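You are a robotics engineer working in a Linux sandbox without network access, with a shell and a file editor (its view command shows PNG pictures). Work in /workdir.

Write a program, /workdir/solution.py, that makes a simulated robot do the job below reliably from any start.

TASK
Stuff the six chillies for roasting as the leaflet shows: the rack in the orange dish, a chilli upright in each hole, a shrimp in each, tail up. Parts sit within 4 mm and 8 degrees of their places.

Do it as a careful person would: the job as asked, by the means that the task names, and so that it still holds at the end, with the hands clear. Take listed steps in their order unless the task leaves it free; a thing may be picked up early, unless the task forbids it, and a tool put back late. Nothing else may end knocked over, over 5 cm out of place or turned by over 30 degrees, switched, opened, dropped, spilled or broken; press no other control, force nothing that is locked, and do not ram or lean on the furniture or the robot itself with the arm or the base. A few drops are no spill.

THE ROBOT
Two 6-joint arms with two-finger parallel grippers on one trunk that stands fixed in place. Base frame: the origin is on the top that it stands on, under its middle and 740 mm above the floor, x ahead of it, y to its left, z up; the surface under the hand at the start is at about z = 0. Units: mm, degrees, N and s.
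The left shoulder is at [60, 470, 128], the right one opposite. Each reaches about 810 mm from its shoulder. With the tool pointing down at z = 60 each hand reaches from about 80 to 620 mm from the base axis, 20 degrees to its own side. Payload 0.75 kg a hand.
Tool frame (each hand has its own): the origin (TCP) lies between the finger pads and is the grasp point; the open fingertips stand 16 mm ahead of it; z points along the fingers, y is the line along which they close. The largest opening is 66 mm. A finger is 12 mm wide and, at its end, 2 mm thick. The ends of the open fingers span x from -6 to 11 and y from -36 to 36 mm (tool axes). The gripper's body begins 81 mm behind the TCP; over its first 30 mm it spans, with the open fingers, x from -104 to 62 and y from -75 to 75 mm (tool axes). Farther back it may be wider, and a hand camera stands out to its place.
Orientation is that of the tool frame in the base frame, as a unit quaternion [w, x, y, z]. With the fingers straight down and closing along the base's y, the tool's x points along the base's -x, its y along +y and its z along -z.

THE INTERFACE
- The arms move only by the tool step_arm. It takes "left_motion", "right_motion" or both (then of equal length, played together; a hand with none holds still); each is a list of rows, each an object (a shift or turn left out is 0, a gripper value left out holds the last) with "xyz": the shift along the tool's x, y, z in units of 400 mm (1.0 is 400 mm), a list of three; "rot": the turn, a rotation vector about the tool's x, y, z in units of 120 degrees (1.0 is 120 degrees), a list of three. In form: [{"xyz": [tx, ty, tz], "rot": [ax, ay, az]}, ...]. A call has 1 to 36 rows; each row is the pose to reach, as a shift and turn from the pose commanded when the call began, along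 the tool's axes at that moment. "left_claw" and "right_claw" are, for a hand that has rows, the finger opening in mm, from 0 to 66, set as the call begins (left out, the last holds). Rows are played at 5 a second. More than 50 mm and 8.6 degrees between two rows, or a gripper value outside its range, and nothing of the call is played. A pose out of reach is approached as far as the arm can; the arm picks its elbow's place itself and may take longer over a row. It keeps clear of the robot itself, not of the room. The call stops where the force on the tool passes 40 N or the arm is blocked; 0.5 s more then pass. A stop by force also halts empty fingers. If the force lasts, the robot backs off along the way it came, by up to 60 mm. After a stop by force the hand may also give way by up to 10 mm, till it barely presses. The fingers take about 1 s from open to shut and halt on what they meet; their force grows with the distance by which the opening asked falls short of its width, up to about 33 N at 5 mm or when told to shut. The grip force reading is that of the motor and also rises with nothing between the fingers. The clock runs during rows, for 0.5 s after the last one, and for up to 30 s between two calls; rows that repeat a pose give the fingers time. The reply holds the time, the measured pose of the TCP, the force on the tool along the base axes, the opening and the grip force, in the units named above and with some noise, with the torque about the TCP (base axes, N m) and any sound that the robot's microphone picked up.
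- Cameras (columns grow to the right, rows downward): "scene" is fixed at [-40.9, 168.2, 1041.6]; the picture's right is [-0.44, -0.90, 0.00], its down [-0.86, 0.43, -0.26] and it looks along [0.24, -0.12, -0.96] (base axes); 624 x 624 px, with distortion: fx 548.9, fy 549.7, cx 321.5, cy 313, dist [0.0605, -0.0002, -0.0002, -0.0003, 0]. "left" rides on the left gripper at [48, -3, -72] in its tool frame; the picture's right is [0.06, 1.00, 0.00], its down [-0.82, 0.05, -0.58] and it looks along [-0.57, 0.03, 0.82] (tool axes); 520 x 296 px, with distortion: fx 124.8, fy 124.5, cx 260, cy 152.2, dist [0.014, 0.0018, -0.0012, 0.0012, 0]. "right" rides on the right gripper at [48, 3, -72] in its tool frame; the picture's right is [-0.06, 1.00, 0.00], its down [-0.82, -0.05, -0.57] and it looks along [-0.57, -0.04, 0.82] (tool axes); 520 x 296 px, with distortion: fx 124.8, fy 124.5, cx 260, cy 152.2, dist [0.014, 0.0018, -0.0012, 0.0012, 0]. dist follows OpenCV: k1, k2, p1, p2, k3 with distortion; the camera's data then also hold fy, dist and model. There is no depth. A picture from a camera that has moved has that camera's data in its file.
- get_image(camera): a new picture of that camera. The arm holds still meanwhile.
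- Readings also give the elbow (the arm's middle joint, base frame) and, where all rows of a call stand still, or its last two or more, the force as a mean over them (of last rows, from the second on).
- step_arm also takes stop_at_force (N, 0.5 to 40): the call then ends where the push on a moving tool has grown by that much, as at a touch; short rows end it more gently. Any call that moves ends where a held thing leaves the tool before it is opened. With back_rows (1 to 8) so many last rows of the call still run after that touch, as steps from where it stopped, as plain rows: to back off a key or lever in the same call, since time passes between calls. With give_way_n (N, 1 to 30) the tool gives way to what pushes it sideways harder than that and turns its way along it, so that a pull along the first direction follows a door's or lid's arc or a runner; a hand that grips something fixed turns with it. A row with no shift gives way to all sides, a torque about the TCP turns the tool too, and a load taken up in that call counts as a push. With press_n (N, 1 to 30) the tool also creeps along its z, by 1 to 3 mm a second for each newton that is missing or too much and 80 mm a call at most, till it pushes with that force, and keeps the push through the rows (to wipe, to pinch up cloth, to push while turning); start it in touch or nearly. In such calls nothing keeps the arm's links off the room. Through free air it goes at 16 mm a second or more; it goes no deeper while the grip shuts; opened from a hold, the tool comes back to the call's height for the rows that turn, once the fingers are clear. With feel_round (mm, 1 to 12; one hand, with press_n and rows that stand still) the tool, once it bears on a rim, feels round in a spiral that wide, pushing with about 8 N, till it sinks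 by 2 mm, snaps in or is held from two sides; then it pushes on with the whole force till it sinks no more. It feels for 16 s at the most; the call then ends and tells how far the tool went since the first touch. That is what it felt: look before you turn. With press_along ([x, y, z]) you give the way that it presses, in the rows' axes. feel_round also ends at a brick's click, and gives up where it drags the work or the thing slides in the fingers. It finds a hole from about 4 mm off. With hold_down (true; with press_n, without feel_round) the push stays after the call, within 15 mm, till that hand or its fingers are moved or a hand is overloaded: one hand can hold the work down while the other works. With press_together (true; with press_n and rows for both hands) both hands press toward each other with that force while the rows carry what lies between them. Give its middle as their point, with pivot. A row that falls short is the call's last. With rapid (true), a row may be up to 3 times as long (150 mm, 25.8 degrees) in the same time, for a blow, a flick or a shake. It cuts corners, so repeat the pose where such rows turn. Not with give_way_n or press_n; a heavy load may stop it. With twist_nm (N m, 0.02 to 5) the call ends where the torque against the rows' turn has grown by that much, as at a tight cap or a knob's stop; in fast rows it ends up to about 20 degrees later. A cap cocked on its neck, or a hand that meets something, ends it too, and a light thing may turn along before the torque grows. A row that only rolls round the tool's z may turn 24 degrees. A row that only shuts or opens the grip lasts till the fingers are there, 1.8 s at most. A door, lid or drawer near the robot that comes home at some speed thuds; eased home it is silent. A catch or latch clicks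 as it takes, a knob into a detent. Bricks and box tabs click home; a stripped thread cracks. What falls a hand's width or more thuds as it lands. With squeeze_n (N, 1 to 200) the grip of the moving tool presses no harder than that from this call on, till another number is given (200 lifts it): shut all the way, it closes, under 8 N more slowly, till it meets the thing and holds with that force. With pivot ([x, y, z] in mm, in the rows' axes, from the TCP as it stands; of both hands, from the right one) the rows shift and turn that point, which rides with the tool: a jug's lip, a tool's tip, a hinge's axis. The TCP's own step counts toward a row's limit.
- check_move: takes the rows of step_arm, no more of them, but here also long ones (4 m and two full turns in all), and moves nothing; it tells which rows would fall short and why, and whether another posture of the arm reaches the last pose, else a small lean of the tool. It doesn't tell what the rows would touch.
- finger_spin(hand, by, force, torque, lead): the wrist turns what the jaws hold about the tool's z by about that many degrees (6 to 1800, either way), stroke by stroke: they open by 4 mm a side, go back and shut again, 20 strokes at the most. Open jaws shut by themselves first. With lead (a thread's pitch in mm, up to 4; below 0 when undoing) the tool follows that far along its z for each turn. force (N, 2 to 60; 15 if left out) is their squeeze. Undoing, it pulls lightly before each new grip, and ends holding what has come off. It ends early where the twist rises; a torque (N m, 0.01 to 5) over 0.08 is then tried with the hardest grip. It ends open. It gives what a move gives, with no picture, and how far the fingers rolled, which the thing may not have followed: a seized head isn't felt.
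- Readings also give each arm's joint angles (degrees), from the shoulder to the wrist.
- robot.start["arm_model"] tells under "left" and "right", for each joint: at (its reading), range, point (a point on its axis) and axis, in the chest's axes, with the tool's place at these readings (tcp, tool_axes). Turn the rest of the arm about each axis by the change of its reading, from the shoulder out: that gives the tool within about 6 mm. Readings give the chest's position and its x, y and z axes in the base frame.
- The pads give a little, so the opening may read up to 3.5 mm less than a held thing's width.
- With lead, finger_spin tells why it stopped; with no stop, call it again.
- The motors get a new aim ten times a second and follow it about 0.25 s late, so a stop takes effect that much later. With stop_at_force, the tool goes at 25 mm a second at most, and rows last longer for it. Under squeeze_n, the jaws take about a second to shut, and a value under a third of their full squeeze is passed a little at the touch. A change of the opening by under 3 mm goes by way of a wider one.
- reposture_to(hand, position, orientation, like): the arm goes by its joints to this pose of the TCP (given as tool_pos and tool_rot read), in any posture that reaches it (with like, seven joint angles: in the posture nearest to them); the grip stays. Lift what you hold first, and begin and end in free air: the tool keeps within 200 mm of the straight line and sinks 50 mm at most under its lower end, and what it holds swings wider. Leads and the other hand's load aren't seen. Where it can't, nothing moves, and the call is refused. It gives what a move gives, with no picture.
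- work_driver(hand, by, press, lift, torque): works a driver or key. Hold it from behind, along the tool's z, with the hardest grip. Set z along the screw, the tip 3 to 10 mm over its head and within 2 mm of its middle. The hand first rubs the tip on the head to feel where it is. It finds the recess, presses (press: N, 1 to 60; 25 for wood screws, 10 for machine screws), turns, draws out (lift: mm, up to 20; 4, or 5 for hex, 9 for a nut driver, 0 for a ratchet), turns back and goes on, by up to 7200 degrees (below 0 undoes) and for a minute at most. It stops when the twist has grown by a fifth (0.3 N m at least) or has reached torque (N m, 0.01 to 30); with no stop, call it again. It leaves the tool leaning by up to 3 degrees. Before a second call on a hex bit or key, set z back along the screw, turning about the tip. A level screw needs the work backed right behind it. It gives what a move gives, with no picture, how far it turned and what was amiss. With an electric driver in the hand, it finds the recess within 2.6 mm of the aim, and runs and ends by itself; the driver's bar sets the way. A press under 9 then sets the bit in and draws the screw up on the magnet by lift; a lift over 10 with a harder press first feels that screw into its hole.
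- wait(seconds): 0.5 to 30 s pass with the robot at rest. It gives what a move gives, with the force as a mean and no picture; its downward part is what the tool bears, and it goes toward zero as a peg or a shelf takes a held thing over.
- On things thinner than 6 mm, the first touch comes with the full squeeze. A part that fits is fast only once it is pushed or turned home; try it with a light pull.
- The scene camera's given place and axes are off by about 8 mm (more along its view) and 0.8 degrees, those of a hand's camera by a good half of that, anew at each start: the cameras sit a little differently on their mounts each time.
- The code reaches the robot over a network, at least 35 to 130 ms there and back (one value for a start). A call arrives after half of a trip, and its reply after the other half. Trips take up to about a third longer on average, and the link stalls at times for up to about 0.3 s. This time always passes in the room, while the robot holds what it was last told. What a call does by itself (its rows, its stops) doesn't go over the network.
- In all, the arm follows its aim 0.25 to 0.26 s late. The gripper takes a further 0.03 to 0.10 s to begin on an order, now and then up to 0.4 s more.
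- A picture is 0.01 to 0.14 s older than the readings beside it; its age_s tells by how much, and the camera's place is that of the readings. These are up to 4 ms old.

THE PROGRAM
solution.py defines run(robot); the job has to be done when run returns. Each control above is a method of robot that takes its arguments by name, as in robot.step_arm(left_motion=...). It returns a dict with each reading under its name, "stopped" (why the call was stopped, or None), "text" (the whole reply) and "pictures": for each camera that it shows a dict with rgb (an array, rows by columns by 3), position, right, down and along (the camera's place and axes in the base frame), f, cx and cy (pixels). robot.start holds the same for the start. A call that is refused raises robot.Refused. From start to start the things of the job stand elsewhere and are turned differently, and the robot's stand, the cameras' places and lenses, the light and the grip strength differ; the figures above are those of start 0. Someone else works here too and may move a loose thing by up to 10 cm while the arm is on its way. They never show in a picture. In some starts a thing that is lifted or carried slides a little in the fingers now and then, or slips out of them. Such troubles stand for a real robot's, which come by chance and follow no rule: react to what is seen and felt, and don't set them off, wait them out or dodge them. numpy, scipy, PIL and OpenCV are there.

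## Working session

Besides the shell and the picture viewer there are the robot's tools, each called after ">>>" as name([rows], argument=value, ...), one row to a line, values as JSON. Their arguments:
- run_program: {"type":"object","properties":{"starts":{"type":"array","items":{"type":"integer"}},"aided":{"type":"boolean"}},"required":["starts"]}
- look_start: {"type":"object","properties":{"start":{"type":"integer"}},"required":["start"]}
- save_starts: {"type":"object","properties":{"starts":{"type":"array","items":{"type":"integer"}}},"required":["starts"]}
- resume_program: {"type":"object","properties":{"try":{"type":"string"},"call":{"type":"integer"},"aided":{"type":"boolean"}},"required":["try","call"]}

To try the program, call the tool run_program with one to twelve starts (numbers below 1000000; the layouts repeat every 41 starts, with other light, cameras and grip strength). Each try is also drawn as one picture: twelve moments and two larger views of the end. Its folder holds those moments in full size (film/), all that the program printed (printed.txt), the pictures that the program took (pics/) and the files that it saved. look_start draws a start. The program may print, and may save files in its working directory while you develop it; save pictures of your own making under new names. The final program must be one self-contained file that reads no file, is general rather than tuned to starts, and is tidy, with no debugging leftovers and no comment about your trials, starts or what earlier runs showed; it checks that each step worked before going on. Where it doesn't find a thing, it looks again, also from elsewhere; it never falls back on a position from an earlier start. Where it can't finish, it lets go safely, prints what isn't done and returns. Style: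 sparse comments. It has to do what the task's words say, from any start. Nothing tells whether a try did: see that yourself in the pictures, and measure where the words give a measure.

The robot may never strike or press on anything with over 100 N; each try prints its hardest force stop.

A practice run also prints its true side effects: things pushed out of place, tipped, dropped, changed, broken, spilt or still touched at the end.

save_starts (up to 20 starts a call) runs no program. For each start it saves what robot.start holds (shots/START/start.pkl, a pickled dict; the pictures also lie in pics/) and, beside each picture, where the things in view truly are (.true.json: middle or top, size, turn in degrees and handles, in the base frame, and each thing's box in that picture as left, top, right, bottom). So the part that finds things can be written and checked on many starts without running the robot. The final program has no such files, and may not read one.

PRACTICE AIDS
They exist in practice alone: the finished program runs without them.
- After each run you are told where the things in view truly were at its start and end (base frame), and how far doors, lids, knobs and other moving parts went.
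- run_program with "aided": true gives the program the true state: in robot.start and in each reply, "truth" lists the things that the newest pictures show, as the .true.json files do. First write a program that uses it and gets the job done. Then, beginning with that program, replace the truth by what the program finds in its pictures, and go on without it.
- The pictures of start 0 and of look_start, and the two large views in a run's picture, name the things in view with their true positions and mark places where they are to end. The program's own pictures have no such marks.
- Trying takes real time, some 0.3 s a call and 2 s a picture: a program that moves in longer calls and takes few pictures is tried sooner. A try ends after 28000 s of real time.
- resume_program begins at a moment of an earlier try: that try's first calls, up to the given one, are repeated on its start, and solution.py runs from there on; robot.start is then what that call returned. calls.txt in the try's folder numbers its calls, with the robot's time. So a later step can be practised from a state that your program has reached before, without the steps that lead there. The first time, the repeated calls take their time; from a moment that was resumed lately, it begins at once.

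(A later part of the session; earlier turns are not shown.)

```bash
cd /workdir; cat src/job.py
```

```text
# --------------------------------------------------------------------- job

HOVER = 48.0
# A shrimp comes to rest leaning toward its tail, so its chilli is set leaning a little the other way.
SAG, LEAN = 7.0, 4.0
Plan = namedtuple("Plan", "score arm part grip how")
Stop = namedtuple("Stop", "score hole spin drop")


def about(point, turn):
    return pose(None, point) @ pose(rot(turn)) @ pose(None, -np.asarray(point, float))


def likelier(narrow, wide):
    return wide if wide.quality > narrow.quality + 0.08 else narrow


def best(plans, what):
    plan = max(plans, key=lambda plan: plan.score, default=None)
    if plan is None or plan.score == -np.inf:
        raise Setback("no way to " + what)
    return plan


class Job(Bench):
    def __init__(self, robot):
        super().__init__(robot)
        self.done, self.unchecked = set(), set()

    def holder(self):
        return next((arm for arm in self.arms if arm.held is not None), None)

    def room_for(self, *parts):
        return self.room(None, [*parts, *self.arms, *(arm.held for arm in self.arms)])

    def close_on(self, arm, part, grip, hold, refresh):
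        """Come down on a part, looking on the way, and grip it. `grip` is the tool's pose in its frame."""
        self.make_way(arm)
        self.open_wide(arm)
        entry = backed(grip, 14) if hold.aside else grip
        self.travel(arm, arm.solve(raised(part.T @ entry, HOVER), 1.0))
        refresh(self.look(arm))
        arm.grip(hold.opening, rows=2)
        self.reach(arm, raised(part.T @ entry, 0 if hold.aside else 20), within=2.0, point=pad(hold.depth))
        miss = self.reach(arm, part.T @ grip, 7, 1.2, pad(hold.depth))
        if np.linalg.norm(miss) > 4.5:
            raise Setback(f"the fingers didn't get round the {part.kind.name}")
        if not hold.width[0] < arm.grip(0, hold.squeeze, rows=7) < hold.width[1]:
            arm.grip(hold.opening)
            raise Setback(f"the fingers missed the {part.kind.name}")
        off_centre = (inv(arm.T) @ part.T @ grip @ [*pad(hold.depth), 1])[1]
        part.put(shifted(part.T, -off_centre * arm.T[:3, 1]), lambda: arm.T)
        arm.held, arm.load, part.hole, part.hold = part, part.kind.mass, None, hold

    def see_rack(self, view):
        if "rack" not in view.shown:
            self.doubted.add("rack")
            raise Setback("the rack isn't where it was")

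    def measure_held(self, *views):
        """See how the part sits in the fingers; False while in doubt. One picture alone isn't believed on a long slide."""
        part = views[0].arm.held
        sights, pivot = [(view.from_hand(), Room().hides) for view in views], pose(None, pad(part.hold.depth))
        narrow, wide = (fit(part.kind.outline, part.local, pivot, spread, sights) for spread in ([2, 3, 2, 1.2, 0.6, 1.2], [2, 14, 2, 6, 0.6, 6]))
        found = likelier(narrow, wide)
        if found.quality < 0.85 - 0.11 * len(views) or len(views) == 1 and found is wide and gap(narrow.T, wide.T)[0] > 3:
            return False
        part.local = found.T
        return True

    def study_held(self, arm, poses):
        """Look at the held part from these poses of the tool, till it is plain how it sits."""
        views = []
        for T in poses:
            if T is not None:
                q = arm.solve(T, 1.0)
                if q is None:
                    continue
                self.travel(arm, q)
            views.append(self.look(arm))
            if self.measure_held(*views):
                return True
        return False

    def let_go(self, arm, carrier):
        part = arm.held
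        part.put(part.T, self.carrier(carrier))
        arm.held, arm.load = None, 0.0
        arm.grip(part.hold.release)
        return part

    def withdraw(self, arm, back=35.0):
        for mm, up in ((back, 30), (back, 10), (0, 45), (back / 2, 10), (0, 20)):
            T = backed(arm.T, mm)
            first, second = arm.line(T), arm.line(raised(T, up), start=T)
            if first and second:
                return self.check(arm, arm.follow(first + second))

    # The rack

    def rack_ends(self, rack, dish):
        return min((dish @ pose(rot([0, 0, turn])) for turn in (0, 180)), key=lambda T: gap(rack, T)[1])

    def plan_rack(self):
        rack, dish = self.world.spot("rack"), raised(self.world.spot("dish"), FLOOR)
        goal, room = self.rack_ends(rack, dish), self.room_for("rack", "dish")
        stops = [rack, raised(rack, HOVER), raised(blend(rack, goal, 0.5), HOVER), raised(goal, HOVER), goal]
        return best((Plan(ease(arm, room, [T @ grip for T in stops], 48, 100) - abs(lean) / 2, arm, None, grip, None)
                     for arm in self.arms for lean, grip in top_grips(RACK.top)), "carry the rack")

    def lift_rack(self):
        self.confirm(self.nearer_arm(self.world.spot("rack")[:3, 3]), *{"rack", "dish"} & (self.world.known | {"rack"}))
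        plan = self.plan_rack()
        arm, rack = plan.arm, Part(RACK, self.carrier("rack"), self.world.spot("rack"))
        self.close_on(arm, rack, plan.grip, RACK.top, self.see_rack)
        self.parts.append(rack)
        self.world.known.discard("rack")
        self.seated = self.fallen = False
        self.reach(arm, raised(arm.T, HOVER), free=False)
        return arm

    def over(self, arm, T, height):
        """The tool's pose with the held rack this high over T."""
        return raised(self.rack_ends(arm.held.T, T), height) @ inv(arm.held.local)

    def bring_rack(self, arm):
        """Hold the rack over the dish. It hides the dish from its own hand, so the other hand looks."""
        other = self.other(arm)
        self.measure_held(self.look(arm))
        for _ in range(4):
            if "dish" not in self.world.known - self.doubted:
                before = self.world.spot("dish")
                self.hold_aside(arm, before[:3, 3])
                self.locate("dish")
                unmoved = gap(before, self.world.spot("dish"))[0] < 5
            else:
                unmoved = False
            dish = self.world.spot("dish")
            self.make_way(arm)
            self.travel(arm, arm.solve(self.over(arm, dish, FLOOR + HOVER), 1.0))
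            room, away = self.free_space(other), bearing(dish[:3, 3] - other.chain.shoulder)
            around = (gaze(other, room, self.balls(other), dish[:3, 3], distance, away + turn + 180, away + turn, slant, 15)
                      for distance, turn, slant in product((230, 290), (-45, -20, 0, 20, 45), (40, 55)))
            if unmoved or self.peer(other, "dish", around, 3):
                return self.make_way(arm)
            self.doubted.add("dish")
        raise Setback("the dish doesn't stay in its place")

    def hold_aside(self, arm, spot):
        self.make_way(arm)
        room, balls, plans = self.free_space(arm), self.balls(arm), []
        for way, far in product(range(0, 360, 30), (130, 180)):
            q = arm.solve(pose(arm.T[:3, :3], spot * [1, 1, 0] + far * heading(way) + (DECK + HOVER + 15) * UP))
            if q is not None and clearance(arm, room, q, balls) > 15:
                seen = np.linalg.norm(arm.tool(q)[:3, 3] - self.other(arm).chain.shoulder)
                plans.append(Plan(far / 10 + seen / 30 - strain(q), arm, None, None, q))
        self.travel(arm, best(plans, "hold the rack aside").how)

    def lower_rack(self, arm):
        """Set the rack into the dish. An end that catches on the rim tilts it, and the aim is shifted away from that end."""
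        rack, aim = arm.held, np.zeros(3)

        def tool(height):
            return self.over(arm, shifted(self.world.spot("dish"), aim), FLOOR + height)

        for _ in range(4):
            if not self.study_held(arm, [None, tool(HOVER + 20), tool(HOVER + 40)]):
                raise Setback("the rack isn't seen in the fingers")
            self.reach(arm, tool(32), 15, 1.0, free=False)
            self.reach(arm, tool(9), 5, free=False)
            self.study_held(arm, [None, None])
            slope = rack.T[:3, 2] * [1, 1, 0]
            if np.linalg.norm(slope) < 0.05 and rack.T[2, 3] < FLOOR + 16:
                break
            aim += 20 * slope
            self.reach(arm, raised(arm.T, 30), free=False)
        else:
            raise Setback("the rack doesn't go into the dish")
        self.reach(arm, tool(2.5), 3, 0.9, free=False)
        self.parts.remove(self.let_go(arm, "dish"))
        outward = np.sign(rack.T[0, 1])
        self.world.put_into("rack", "dish", flat_pose(*rack.T[:2, 3], bearing(outward * rack.T[:3, 0]), FLOOR))
        self.world.loosen("rack", 2.5, 1.5)
        self.world.known.discard("dish")
        self.seated = True
        self.withdraw(arm, 30)

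    def rack_misfit(self):
        """How far the rack is from the dish's middle, judged by the handles from both ends."""
        self.confirm(self.nearer_arm(self.world.spot("rack")[:3, 3]), "rack")
        views = []
        for turn in (0, 35, -35):
            for end in (1, -1):
                target = apply(self.world.spot("rack"), [end * 70, 0, DECK])
                arm, toward = self.nearer_arm(apply(self.world.spot("rack"), [end * 400, 0, 0])), bearing(-end * self.world.spot("rack")[:3, 0]) + turn
                view = self.glance(arm, target, 170, toward + 180, toward, 25, 18)
                if view is not None and "rack" in view.shown:
                    views.append(view)
            if not views:
                self.doubted.add("rack")
                raise Setback("the rack isn't seen")
            dish = raised(self.world.spot("rack"), -FLOOR)
            found = self.measure(Handle, dish, dish, [0.01, 0.01, 2, 3, 3, 0.01], views, ["dish", *self.arms])
            if found.quality > 0.45 and found.count > 20:
                self.world.put_into("dish", "rack", found.T)
                mm, deg = gap(found.T, dish)
                return max(mm, deg)
        return np.inf

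    def seat_rack(self):
        for allowed in (2.2, 2.2, 2.8, 3.4):
            if not self.seated or self.rack_misfit() > allowed:
                arm = self.holder() or self.lift_rack()
                self.bring_rack(arm)
                self.lower_rack(arm)
            else:
                return self.world.known.discard("dish")
        raise Setback("the rack doesn't sit in the middle of the dish")

    # Planning for chillies and shrimps

    def berth(self, food, hole, spin=0.0):
        """Where a part is to be let down to."""
        if food is CHILLI:
            return self.world.spot("rack") @ food.seat(hole) @ about([0, 0, DECK], [0, -LEAN, 0]) @ pose(rot([0, 0, spin]))
        return self.standing(CHILLI, hole).T @ pose(rot([0, 0, spin]), [0, 0, food.level])

    def stops(self, arm, room, food, hole, grip, hold, drops):
        """The turns about the upright with which a part can be let into a hole; a shrimp's right turn is much preferred."""
        for spin in range(0, 360, 10) if hold is not food.top else [0]:
            T, cost = self.berth(food, hole, spin), 0
            if food is SHRIMP and spin:
                cost = 25 if room.gaps(placed(T @ pose(rot([0, SAG, 0])), food.balls[-4:])).min() > 3 else np.inf
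            above = ease(arm, room, [raised(T, HOVER) @ grip], hold.release) - cost
            for drop in drops if above > -np.inf else []:
                P = raised(T, drop) @ grip
                yield Stop(above + ease(arm, room, [P, backed(P, 35)], hold.release) - drop + drops[0], hole, spin, drop)

    def best_stop(self, arm, room, food, hole, grip, hold, drops):
        """Where to stand a part first: a shrimp may be moved on from another chilli of the row."""
        stop = max([Stop(-np.inf, hole, 0, 0), *self.stops(arm, room, food, hole, grip, hold, drops)])
        if food is SHRIMP and hold is not food.top and stop.score < -45:
            for other in range(6):
                if other != hole and other // 3 == hole // 3 and self.standing(food, other) is None:
                    stop = max([stop, *(s._replace(score=min(s.score, -30) - 15) for s in self.stops(arm, room, food, other, grip, hold, drops))])
        return stop

    def fetches(self, food, T, around, hole, ends):
        """The ways to take a part that lies at T to a hole; `ends` remembers how each would end."""
        for arm, hold in product(self.arms, food.sides):
            for key, grip in side_grips(hold, T, hold.leans).items():
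                case = (arm, hold, key, T[2, 1] > 0)
                if ends.get(case, 0) == -np.inf:
                    continue
                score = ease(arm, around, [T @ grip, raised(T, HOVER) @ grip], hold.opening)
                if score > -np.inf:
                    if case not in ends:
                        ends[case] = self.best_stop(arm, self.room_for(), food, hole, grip, hold, hold.drops[:2]).score
                    yield Plan(score + ends[case] - hold.cost - abs(key[2] - 33) / 4 - 4 * (arm in self.parked), arm, None, grip, hold)

    def plan_fetch(self, food, hole):
        """The best part to fetch; failing that, one to lift with a steeper hand and lay down better."""
        plans, ends, hold = [], {}, food.sides[0]
        for part in self.lying(food):
            around = self.room_for(part)
            urge = 200 * (self.ground(*part.centre[:2])[0] == "rack")
            plans += [plan._replace(score=plan.score + urge, part=part) for plan in self.fetches(food, part.T, around, hole, ends)]
            for arm, (key, grip) in product(self.arms, side_grips(hold, part.T, (0, 10, 20, 30)).items()):
                score = ease(arm, around, [part.T @ grip, raised(part.T, HOVER) @ grip], hold.opening)
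                plans.append(Plan(score + urge - 80 - key[2] / 3 - np.linalg.norm(part.centre - arm.chain.shoulder) / 50, arm, part, grip, hold))
        return best(plans, f"pick up a {food.name}")

    def plan_rest(self, arm, hole):
        """A free spot on the board from which the held part can be fetched."""
        part, board = arm.held, self.world.spot(arm.held.kind.board)
        food, room, grip = part.kind, self.room_for(), inv(part.local)
        options, ends = [], {}
        for x, y, yaw, rest in product(range(-80, 81, 40), range(-80, 81, 40), range(0, 360, 30), range(len(food.rests))):
            T = food.lying(*apply(board, [x, y, 0])[:2], yaw, rest, BOARD)
            if (T @ grip)[2, 2] < -0.5 and room.gaps(placed(raised(T, 12), food.balls)).min() > 8:
                options.append((ease(arm, room, [raised(T, 2) @ grip, raised(T, HOVER) @ grip], part.hold.opening), len(options), T))
        plans = []
        for score, _, T in sorted(options, reverse=True)[:150]:
            if score > -np.inf:
                onward = max((plan.score for plan in self.fetches(food, T, room, hole, ends)), default=-np.inf)
                plans.append(Plan(score + max(onward, -200) - gap(T, part.T)[1] / 30, arm, part, grip, T))
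        return best(plans, f"lay the {food.name} down").how

    def plan_regrip(self, part, ways):
        """How to grip a standing part from above and take it through one of these lists of poses, each with its cost."""
        room, hold, plans = self.room_for(part), part.kind.top, []
        for arm, (lean, grip) in product(self.arms, top_grips(hold)):
            start = ease(arm, room, [part.T @ grip, raised(part.T, HOVER) @ grip], hold.opening) - abs(lean) / 3 - 4 * (arm in self.parked)
            for cost, poses in ways if start > -np.inf else []:
                plans.append(Plan(start + ease(arm, room, [T @ grip for T in poses], hold.release) - cost, arm, part, grip, poses))
        return best(plans, f"grip the {part.kind.name} from above")

    def turns(self, part):
        """The ways to turn a standing shrimp's tail outward while its head stays in the chilli."""
        others = self.room_for(part, self.standing(CHILLI, part.hole))
        spin = bearing((inv(self.berth(SHRIMP, part.hole)) @ part.T)[:3, 0])
        for start, lift in product((spin, spin - 360 * np.sign(spin)), (5, 16, 28)):
            poses = [raised(self.berth(SHRIMP, part.hole, s), lift) for s in np.linspace(start, 0, int(abs(start) / 8) + 2)]
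            free = min(others.gaps(placed(T, SHRIMP.balls[3:])).min() for T in poses)
            if free > 1:
                yield lift / 3 + abs(start) / 30 + 2 * max(7 - free, 0), [part.T, *poses]

    # Handling chillies and shrimps

    def fetch(self, food, hole):
        self.search(food)
        _, arm, part, grip, hold = self.plan_fetch(food, hole)
        known = self.count(food)

        def refresh(view):
            self.review(view, food, part)
            if part not in self.parts or self.count(food) < known:
                raise Setback(f"a {food.name} isn't where it was")

        self.close_on(arm, part, grip, hold, refresh)
        self.reach(arm, raised(arm.T, HOVER), 16)
        self.measure_held(self.look(arm))

    def lay_down(self, arm, hole):
        part, T = arm.held, self.plan_rest(arm, hole)
        self.travel(arm, arm.solve(raised(T, HOVER) @ inv(part.local), 1.0))
        self.measure_held(self.look(arm))
        self.reach(arm, raised(T, 20) @ inv(part.local), within=2.0)
        self.reach(arm, raised(T, 2) @ inv(part.local), 6, 1.5)
        self.let_go(arm, part.kind.board).put(T)
        self.withdraw(arm, 20)

    def deliver(self, arm, hole):
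        """Stand the held part in the rack, or lay it down where this grip won't do."""
        part = arm.held
        self.confirm(arm, "rack")
        stop = self.best_stop(arm, self.room_for(), part.kind, hole, inv(part.local), part.hold, part.hold.drops)
        if stop.score == -np.inf or not self.stand(arm, *stop[1:]):
            self.lay_down(arm, hole)

    def stand(self, arm, hole, spin, drop):
        """Let the held part down into its place, unless it has slid. False if it can't be seen how it sits."""
        part, before = arm.held, arm.held.local

        def tool(height):
            return raised(self.berth(part.kind, hole, spin), height) @ inv(part.local)

        if not self.study_held(arm, [tool(HOVER + rise) for rise in (6, 36, 66)]) and part.hold is not part.kind.top:
            return False
        if gap(arm.T, tool(HOVER + 6))[0] > 12:
            self.travel(arm, arm.solve(tool(HOVER + 6), 1.0))
            self.look(arm)
        if "rack" not in self.doubted and gap(before, part.local)[0] < 5:
            for height, step, within in ((HOVER, 12, 1.5), (drop + 14, 8, 1.2), (drop, 5, 1.2)):
                self.reach(arm, tool(height), step, within, part.local[:3, 3])
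            self.release(arm, hole, spin)
        return True

    def place(self, part, hole, spin=0.0):
        """Note a part as standing in a hole, till a look tells better."""
        rest = self.berth(SHRIMP, hole, spin) @ pose(rot([0, SAG, 0])) if part.kind is SHRIMP else self.berth(CHILLI, hole)
        part.put(rest, self.carrier("rack"))
        part.hole = hole
        self.unchecked.add(hole)

    def release(self, arm, hole, spin=0.0):
        self.place(self.let_go(arm, "rack"), hole, spin)
        self.withdraw(arm)

    def lose(self, arm):
        """What slips out over an empty hole may have gone into it."""
        part, T = arm.held, arm.held.T
        super().lose(arm)
        for hole in range(6) if self.seated else []:
            if self.standing(part.kind, hole) is None and (part.kind is CHILLI or self.standing(CHILLI, hole) is not None):
                local = inv(self.berth(part.kind, hole)) @ T
                if np.linalg.norm(local[:2, 3]) < 18:
                    self.place(part, hole, bearing(local[:3, 0]))
                    self.parts.append(part)

    def regrip(self, part, ways):
        plan = self.plan_regrip(part, ways)
        self.close_on(plan.arm, part, plan.grip, part.kind.top, self.see_rack)
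        return plan.arm, plan.how

    def straighten(self, part):
        hole = part.hole
        arm, (T,) = self.regrip(part, [(0, [raised(self.berth(CHILLI, hole), CHILLI.top.drops[0])])])
        self.reach(arm, T @ inv(part.local), 3, 1.0, part.local[:3, 3])
        self.release(arm, hole)

    def turn(self, part):
        hole = part.hole
        arm, poses = self.regrip(part, list(self.turns(part)))
        grip, head = inv(part.local), part.local[:3, 3]
        self.reach(arm, poses[1] @ grip, 6, 1.5, head)
        path = [arm.solve(T @ grip, 1.0) for T in poses[2:]]
        if any(q is None for q in path):
            raise Setback(f"the {arm.side} arm doesn't reach")
        self.check(arm, arm.follow(path))
        self.reach(arm, raised(self.berth(SHRIMP, hole), SHRIMP.top.drops[0]) @ grip, 5, 1.0, head)
        self.release(arm, hole)

    def lift_out(self, part, hole):
        T = self.berth(SHRIMP, hole)
        arm, _ = self.regrip(part, [(0, [raised(T, HOVER), T])])
        self.reach(arm, raised(arm.T, HOVER))

    # Checking

    def measure_standing(self, part, views, wide=1.0):
        T = part.T
        if part.kind is CHILLI:
            pivot, spread = T @ pose(None, [0, 0, DECK]), [3, 3, 0.01, 0.6, 0.6, 1.2]
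        else:
            pivot, spread = T, [3.5, 3.5, 6, 1, 1, 2]
        return self.measure(part.kind, T, pivot, wide * np.array(spread), views, [part])

    def inspect(self, hole):
        """Measure what stands in a hole, from two sides or more."""
        busy = [arm for arm in self.arms if arm not in self.parked]
        arm, views = busy[0] if busy else self.nearer_arm(self.world.spot("rack")[:3, 3]), []
        self.confirm(arm, "rack")
        target = apply(self.world.spot("rack"), HOLES[hole] + [0, 0, 30])
        away, parts = bearing(target - arm.chain.shoulder), [self.standing(food, hole) for food in (CHILLI, SHRIMP)]
        missing = parts = [part for part in parts if part is not None]
        for turn, slant in ((-50, 40), (50, 40), (0, 10), (-90, 25), (90, 25)):
            view = self.glance(arm, target, 140, away + turn + 180, away + turn, slant, 13)
            if view is not None and "rack" in view.shown:
                views.append(view)
            if len(views) >= 2:
                missing = []
                for part in parts[::-1]:
                    found = likelier(*(self.measure_standing(part, views, wide) for wide in (1, 2.5)))
                    if found.quality > 0.55:
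                        part.put(found.T)
                    else:
                        missing.append(part)
                if not missing:
                    break
        if len(views) < 2:
            self.doubted.add("rack")
            raise Setback("the rack isn't seen")
        self.unchecked.discard(hole)
        if missing and missing[0] is parts[-1]:
            self.parts.remove(parts[-1])
            raise Setback(f"the {parts[-1].kind.name} doesn't stand in its place")

    def posture(self, part):
        """A standing part's turn (sideways, outward, round the upright) and the shift of its middle, against its place."""
        local = inv(part.kind.seat(part.hole)) @ part.local
        return rotvec(local[:3, :3]), part.kind.centre(local) - part.kind.middle

    def is_crooked(self, part):
        (sideways, outward, spin), shift = self.posture(part)
        if part.kind is CHILLI:
            return abs(sideways) > 3.5 or not -6.5 < outward < 1.5
        return np.hypot(sideways, spin) > 4.5 or shift[2] > 1

    def fill(self, food, hole):
        touches = 0
        for _ in range(24):
            part = next((part for part in self.parts if part.kind is food and part.hole is not None and (food, part.hole) not in self.done), None)
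            if self.holder() is not None:
                self.deliver(self.holder(), hole)
            elif self.unchecked:
                self.inspect(min(self.unchecked))
            elif part is None:
                self.fetch(food, hole)
            elif part.hole != hole:
                self.lift_out(part, hole)
            elif food is SHRIMP and self.is_crooked(part) and touches < 4:
                touches += 1
                self.turn(part)
            elif self.is_crooked(self.standing(CHILLI, hole)) and touches < 4:
                touches += 1
                self.straighten(self.standing(CHILLI, hole))
            else:
                self.done.add((food, hole))
                return
        raise Setback(f"the {food.name} doesn't get into its place")

    def recover(self):
        for arm in self.arms:
            if clearance(arm, self.room(arm, [arm.held]), arm.q, self.balls(arm)) < 12 or arm.held is None and arm.T[2, 3] < 100:
                with suppress(Setback):
                    self.withdraw(arm, 0 if arm.held else 35)

    def persist(self, step, *details, tries=5):
        for _ in range(tries):
            try:
                step(*details)
                return True
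            except Setback as why:
                print(f"Setback: {why}.")
                self.recover()
        return False

    def order(self, food):
        """The far row first; in each row, first the hole farthest from where the parts lie."""
        holes, board = apply(self.world.spot("rack"), HOLES), self.world.spot(food.board)[:3, 3]
        return sorted(range(6), key=lambda hole: (hole // 3, -np.linalg.norm(holes[hole] - board)))

    def work(self):
        if not self.persist(self.survey, tries=2):
            return
        for food in (CHILLI, SHRIMP):
            self.persist(self.search, food)
        if not self.persist(self.seat_rack):
            return
        for food in (CHILLI, SHRIMP):
            for hole in self.order(food):
                if not self.persist(self.fill, food, hole):
                    return
        for arm in self.arms:
            self.park(arm)


def run(robot):
    Job(robot).work()
```

```bash
cd /workdir; cat src/bench.py
```

```text
# ------------------------------------------------------------------- bench

# Views for the left arm, mirrored for the right: target, distance, the tool's heading, and the way and angle of the slant.
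TOUR = [((260, 290), 370, 180, 0, 0), ((230, 30), 320, 180, -90, 12), ((400, 20), 290, 180, 0, 20), ((280, 130), 330, -90, -90, 15),
        ((280, 300), 290, 90, 0, 20), ((290, 40), 250, 135, -60, 30), ((270, 290), 270, -135, -90, 25), ((300, 0), 230, -120, -30, 25)]
FLATS = ("shrimp board", "dish", "rack", "chilli board")
OPEN, LEAFLET_BAR = 66, 0.55


class Setback(Exception):
    """A step went wrong; it may be tried again."""


class Bench:
    """What is known of the things on the top, and the ways to move among them and look at them."""

    def __init__(self, robot):
        self.robot = robot
        self.arms = [Arm(robot, "right"), Arm(robot, "left")]
        self.world = World(self.arms)
        self.parts, self.parked, self.doubted = [], set(), set()
        self.leaflet, self.leaflet_score = flat_pose(460, 0, -90), LEAFLET_BAR
        self.charted, self.seated, self.fallen, self.views = False, False, False, {}

    def carrier(self, name):
        return partial(self.world.spot, name) if name else pose

    def lying(self, food):
        return [part for part in self.parts if part.kind is food and part.hole is None and all(part is not arm.held for arm in self.arms)]

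    def standing(self, food, hole):
        return next((part for part in self.parts if part.kind is food and part.hole == hole), None)

    def count(self, food):
        return sum(part.kind is food for part in self.parts)

    def nearer_arm(self, point):
        return min(self.arms, key=lambda arm: np.linalg.norm(arm.chain.shoulder - point))

    def room(self, mover, skip=()):
        room = Room()
        room.box(pose(), [-55, -55, 0], [55, 55, 1100])
        room.box(self.leaflet @ pose(rot([-20, 0, 0])), [-350, -8, -50], [350, 200, 290])
        for arm in self.arms:
            room.posts += [(*arm.chain.shoulder[:2], radius, top) for radius, top in ((116, 84), (76, 190))]
            if arm is not mover and arm not in skip:
                room.add(arm_balls(arm, arm.q, np.vstack([HAND_BALLS, [[0, 0, -35, 55]]])))
        frames = [(name, self.world.spot(name)) for name in self.world.known if name not in skip]
        if self.seated and "dish" not in skip:
            frames.append(("dish", shifted(self.world.spot("rack"), -FLOOR * UP)))
        for part in self.parts:
            if part.kind is RACK and part not in skip:
                frames.append(("rack", part.T))
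            elif part not in skip:
                room.add(placed(part.T, part.kind.balls))
        for name, T in frames:
            for low, high in BOXES[name]:
                room.box(T, low, high)
        return room

    def free_space(self, arm, skip=()):
        """The room to keep clear of; while things are unaccounted for, it takes in all that may stand on the top."""
        room = self.room(arm, (arm.held, *skip))
        if not self.charted:
            room.box(pose(), [100, -600, 0], [520, 600, 110 if any(part.hole is not None for part in self.parts) else 80])
        return room

    @staticmethod
    def balls(arm):
        hand = hand_balls(arm.opening)
        return hand if arm.held is None else np.vstack([hand, placed(arm.held.local, arm.held.kind.balls)])

    # Moving

    def check(self, arm, went):
        part = arm.held
        if part is not None and not (part.hold.width[0] < arm.opening < part.hold.width[1] and arm.squeeze > 3):
            self.lose(arm)
            raise Setback(f"the {part.kind.name} left the fingers")
        if not went:
            raise Setback(f"the {arm.side} arm was stopped: {arm.reply['stopped']}")

    def lose(self, arm):
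        part, arm.held, arm.load = arm.held, None, 0.0
        self.parts.remove(part)
        self.fallen = part.kind is RACK
        arm.grip(part.hold.release)

    def travel(self, arm, q):
        route = None if q is None else find_route(arm, self.free_space(arm), q, self.balls(arm))
        if route is None:
            raise Setback(f"the {arm.side} arm has no clear way")
        self.parked.discard(arm)
        self.check(arm, arm.follow(route, rest=2))

    def reach(self, arm, T, step=12.0, within=None, point=(0, 0, 0), **options):
        path = arm.line(T, step)
        if path is None:
            raise Setback(f"the {arm.side} arm doesn't reach")
        self.check(arm, arm.follow(path, **options))
        if within:
            self.check(arm, arm.settle(T, within, point))
        return apply(arm.T, point) - apply(T, point)

    def park(self, arm):
        if arm not in self.parked:
            self.travel(arm, arm.solve(pose(tool_axes(180, 0), [300, arm.chain.shoulder[1], 220])))
            self.parked.add(arm)

    def other(self, arm):
        return self.arms[arm is self.arms[0]]

    def make_way(self, arm):
        if self.other(arm).held is None:
            self.park(self.other(arm))

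    def open_wide(self, arm):
        if arm.held is None and arm.opening < OPEN - 3:
            arm.grip(OPEN, rows=2)

    # Looking

    def look(self, arm):
        view = View(arm, self.robot.get_image(camera=arm.side)["pictures"][arm.side])
        if not self.charted and arm.opening > OPEN - 3:
            self.world.seat_camera(view)
        view.shown, missed = self.world.absorb(view, lambda name: self.room(arm, [name]))
        self.doubted = (self.doubted | missed) - view.shown
        self.views[arm] = view
        return view

    def prospect(self, arm, q, name):
        """How much of a flat thing's outline, lengthwise and across, a picture from q would show."""
        now, arm.q = arm.q, q
        room = self.room(arm, [name])
        edges = self.world.in_sight(self.views[arm], name, arm.camera(q, arm.error)[0], self.world.x, lambda name: room)
        arm.q = now
        lengthwise = np.sum(np.abs(edges[:, 1, 0]) > 0.7)
        return np.sqrt(lengthwise * (len(edges) - lengthwise))

    def peer(self, arm, name, options, tries=2):
        """Look for a partly hidden thing from the best of these postures, till it shows where it was thought."""
        room, balls = self.free_space(arm), self.balls(arm)
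        options = [q for q in options if q is not None and strain(q) < 3 and clearance(arm, room, q, balls) > 25]
        options.sort(key=lambda q: np.abs(q - arm.q).sum() / 25 - min(self.prospect(arm, q, name), 35))
        for q in options[:tries]:
            self.travel(arm, q)
            view = self.look(arm)
            if name in view.shown:
                return view
        return None

    def glance(self, arm, target, *wish):
        self.make_way(arm)
        self.open_wide(arm)
        q = gaze(arm, self.free_space(arm), self.balls(arm), np.asarray(target, float), *wish)
        if q is None:
            return None
        self.travel(arm, q)
        return self.look(arm)

    def tour(self, arm, shift=0.0):
        side = np.sign(arm.chain.shoulder[1])
        for (x, y), distance, head, toward, slant in TOUR:
            view = self.glance(arm, (x - shift / 2, side * (y + shift), 0), distance, side * head, side * toward, slant)
            if view is not None:
                yield view

    def admit(self, view, name):
        """Look for a flat thing in a picture. Of its two like ways round, it gets the one nearer to what it had."""
        world, before = self.world, self.world.x[SPOTS[name]][2]

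        def guesses(lift):
            return [(x, y, before + wrap(yaw - before, 180)) for score, x, y, yaw in flat_guesses(view, name, lift)[:3] if score > 0.36]

        places = guesses(world.stance[name][2, 3])
        if name == "rack" and self.fallen:
            # It may have come down on the dish's rim or on a board's edge.
            starts = [flat_pose(*place, lift) for lift in (0, 13, 26) for place in guesses(lift)]
            fits = [self.measure(RACK, T, raised(T, DECK), [8, 5, 3, 5, 5, 6], [view], [name]) for T in starts]
            fits = [found for found in fits if found.quality > 0.7 and found.count > 90]
            if not fits:
                return False
            place, world.stance[name] = split(max(fits, key=lambda found: found.quality).T)
            places = [place]
            if max(gap(world.stance[name], pose())) < 2.5:
                world.stance[name] = pose()
        found = world.admit(view, name, places, lambda name: self.room(view.arm, [name]))
        if found:
            self.doubted.discard(name)
        return found

    def survey(self):
        """Find the flat things, and from them how each arm differs from its readings."""
        world = self.world
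        for arm in self.arms:
            before = world.x.copy(), world.P.copy(), set(world.known)
            for shift in (0, 50, -50):
                agreed = 0
                for view in self.tour(arm, shift):
                    agreed += min(len(view.shown), 2)
                    for name in FLATS:
                        if name not in world.known and (world.known or name == FLATS[0] or shift):
                            self.admit(view, name)
                    if "rack" in world.known:
                        for score, *place in leaflet_guesses(view, world.x[SPOTS["rack"]][0] + 50):
                            if score > self.leaflet_score:
                                self.leaflet, self.leaflet_score = flat_pose(*place), score
                if agreed >= 7 and not self.doubted:
                    break
                world.keep(before[0].copy(), before[1].copy())
                world.known, self.doubted = set(before[2]), set()
            else:
                raise Setback(f"the {arm.side} hand's pictures don't agree with each other")
        self.doubted.clear()
        self.locate(*(name for name in FLATS if name not in world.known))
        if self.leaflet_score == LEAFLET_BAR:
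            self.leaflet[0, 3] = 15 + max(apply(world.spot(name), EDGES[name][:, 0])[:, 0].max() for name in FLATS)
        self.charted = True

    def locate(self, *names):
        """Find these flat things anew: first near where they were, then anywhere."""
        world, charted = self.world, self.charted
        missing = [name for name in FLATS if name in names]
        world.known -= set(missing)
        self.charted = False
        lookers = [self.other(arm) if arm.held.kind is RACK else arm for arm in self.arms if arm.held is not None]
        try:
            while missing:
                last = world.spot(missing[0])[:3, 3]
                arms = lookers or sorted(self.arms, key=lambda arm: arm is not self.nearer_arm(last))
                near = (self.glance(arms[0], last, 300, head) for head in (180, 130, -130) if last.any())
                for view in chain(filter(None, near), *(self.tour(arm, shift) for shift in (0, 60) for arm in arms)):
                    missing = [name for name in missing if not self.admit(view, name)]
                    if not missing:
                        return
                raise Setback("not found: " + ", ".join(missing))
        finally:
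            self.charted = charted

    def confirm(self, arm, *names):
        """Make sure that these flat things stand where they were thought."""
        unsure = [name for name in names if name in self.doubted or name not in self.world.known]
        if unsure and all(name in self.world.known for name in unsure):
            view = self.glance(arm, self.world.spot(unsure[0])[:3, 3], 240, 180)
            unsure = [name for name in unsure if view is None or name not in view.shown]
        if unsure:
            self.locate(*unsure)

    def ground(self, x, y):
        """What a thing at this spot lies on, and how high that is."""
        for name, height in (("rack", DECK), ("dish", FLOOR), ("chilli board", BOARD), ("shrimp board", BOARD)):
            T = self.world.spot(name)
            if name in self.world.known and np.all(np.abs(apply(inv(T), [x, y, 0])[:2]) < BOXES[name][0][1][:2]):
                return name, T[2, 3] + height
        return None, 0.0

    def measure(self, kind, guess, pivot, spread, views, skip):
        hides = self.room(views[0].arm, skip).hides
        return fit(kind.outline, guess, pivot, spread, [(view, hides) for view in views], kind.colour)

    def measure_lying(self, food, T, view, skip, wide=1.0):
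        return self.measure(food, T, pose(None, food.centre(T)), [1, 1, 5 * wide, 3.5 * wide, 3.5 * wide, 0.7], [view], skip)

    def in_full_view(self, view, food, T, skip, within):
        eye, pts = view.C[:3, 3], apply(T, food.shape.centres)
        distance = np.linalg.norm(eye - food.centre(T))
        seen = view.clear(view.pixels(pts), 6) & ~self.room(view.arm, skip).hides(eye, pts)
        return seen.mean() > 0.8 and distance < within and eye[2] - food.centre(T)[2] > 0.6 * distance

    def review(self, view, food, wanted=None):
        """Bring the list of lying parts up to date with a picture."""
        for part in self.lying(food):
            if part is wanted or self.in_full_view(view, food, part.T, [part], 240):
                found = self.measure_lying(food, part.T, view, [part])
                if found.quality > food.bar and found.count > 20:
                    part.put(found.T)
                elif part is wanted or found.quality < food.bar - 0.15:
                    self.parts.remove(part)
        for level in (0.7 * BOARD, FLOOR + DECK):
            for _, x, y, yaw, rest in food.guesses(view, level) if self.count(food) < 6 else []:
                name, ground = self.ground(x, y)
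                T = food.lying(x, y, yaw, rest, ground)
                if abs(ground - level) < 10 and self.count(food) < 6 and self.is_new(food, T) and self.in_full_view(view, food, T, [], 330):
                    tries = [self.measure_lying(food, food.lying(x, y, yaw + turn, rest, ground), view, [], 1.6) for turn in food.turns]
                    found = max(tries, key=lambda found: found.quality)
                    if found.quality > food.bar and self.is_new(food, found.T):
                        self.parts.append(Part(food, self.carrier(name), found.T))

    def is_new(self, food, T):
        room = Room()
        for part in self.parts:
            room.add(placed(part.T, part.kind.balls))
        return np.median(room.gaps(placed(T, food.balls * [1, 1, 1, 0]))) > 2

    def search(self, food):
        """Look till all six are accounted for: on their board, round the dish, and then everywhere."""
        board, dish = self.world.spot(food.board), self.world.spot("rack" if self.seated else "dish")
        spots = [board[:3, 3] + [x, y, 0] for x, y in ((-70, 0), (-100, 70), (-100, -70), (10, 70), (10, -70), (50, 0))]
        spots += [(board[:3, 3] + dish[:3, 3]) / 2] + [apply(dish, [x, y, 0]) for x, y in ((0, 0), (0, 110), (0, -110), (140, 0), (-140, 0))]
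        spots += sorted((np.array([x, y, 0.0]) for x in (150, 290, 430) for y in range(-560, 561, 160)),
                        key=lambda spot: np.linalg.norm(spot - board[:3, 3]))
        for k, spot in enumerate(spots):
            if self.count(food) == 6:
                return
            view = self.glance(self.nearer_arm(spot + 0.3 * board[:3, 3]), spot, 210, 180 + 25 * ((k + 1) % 3 - 1))
            if view is not None:
                self.review(view, food)
```

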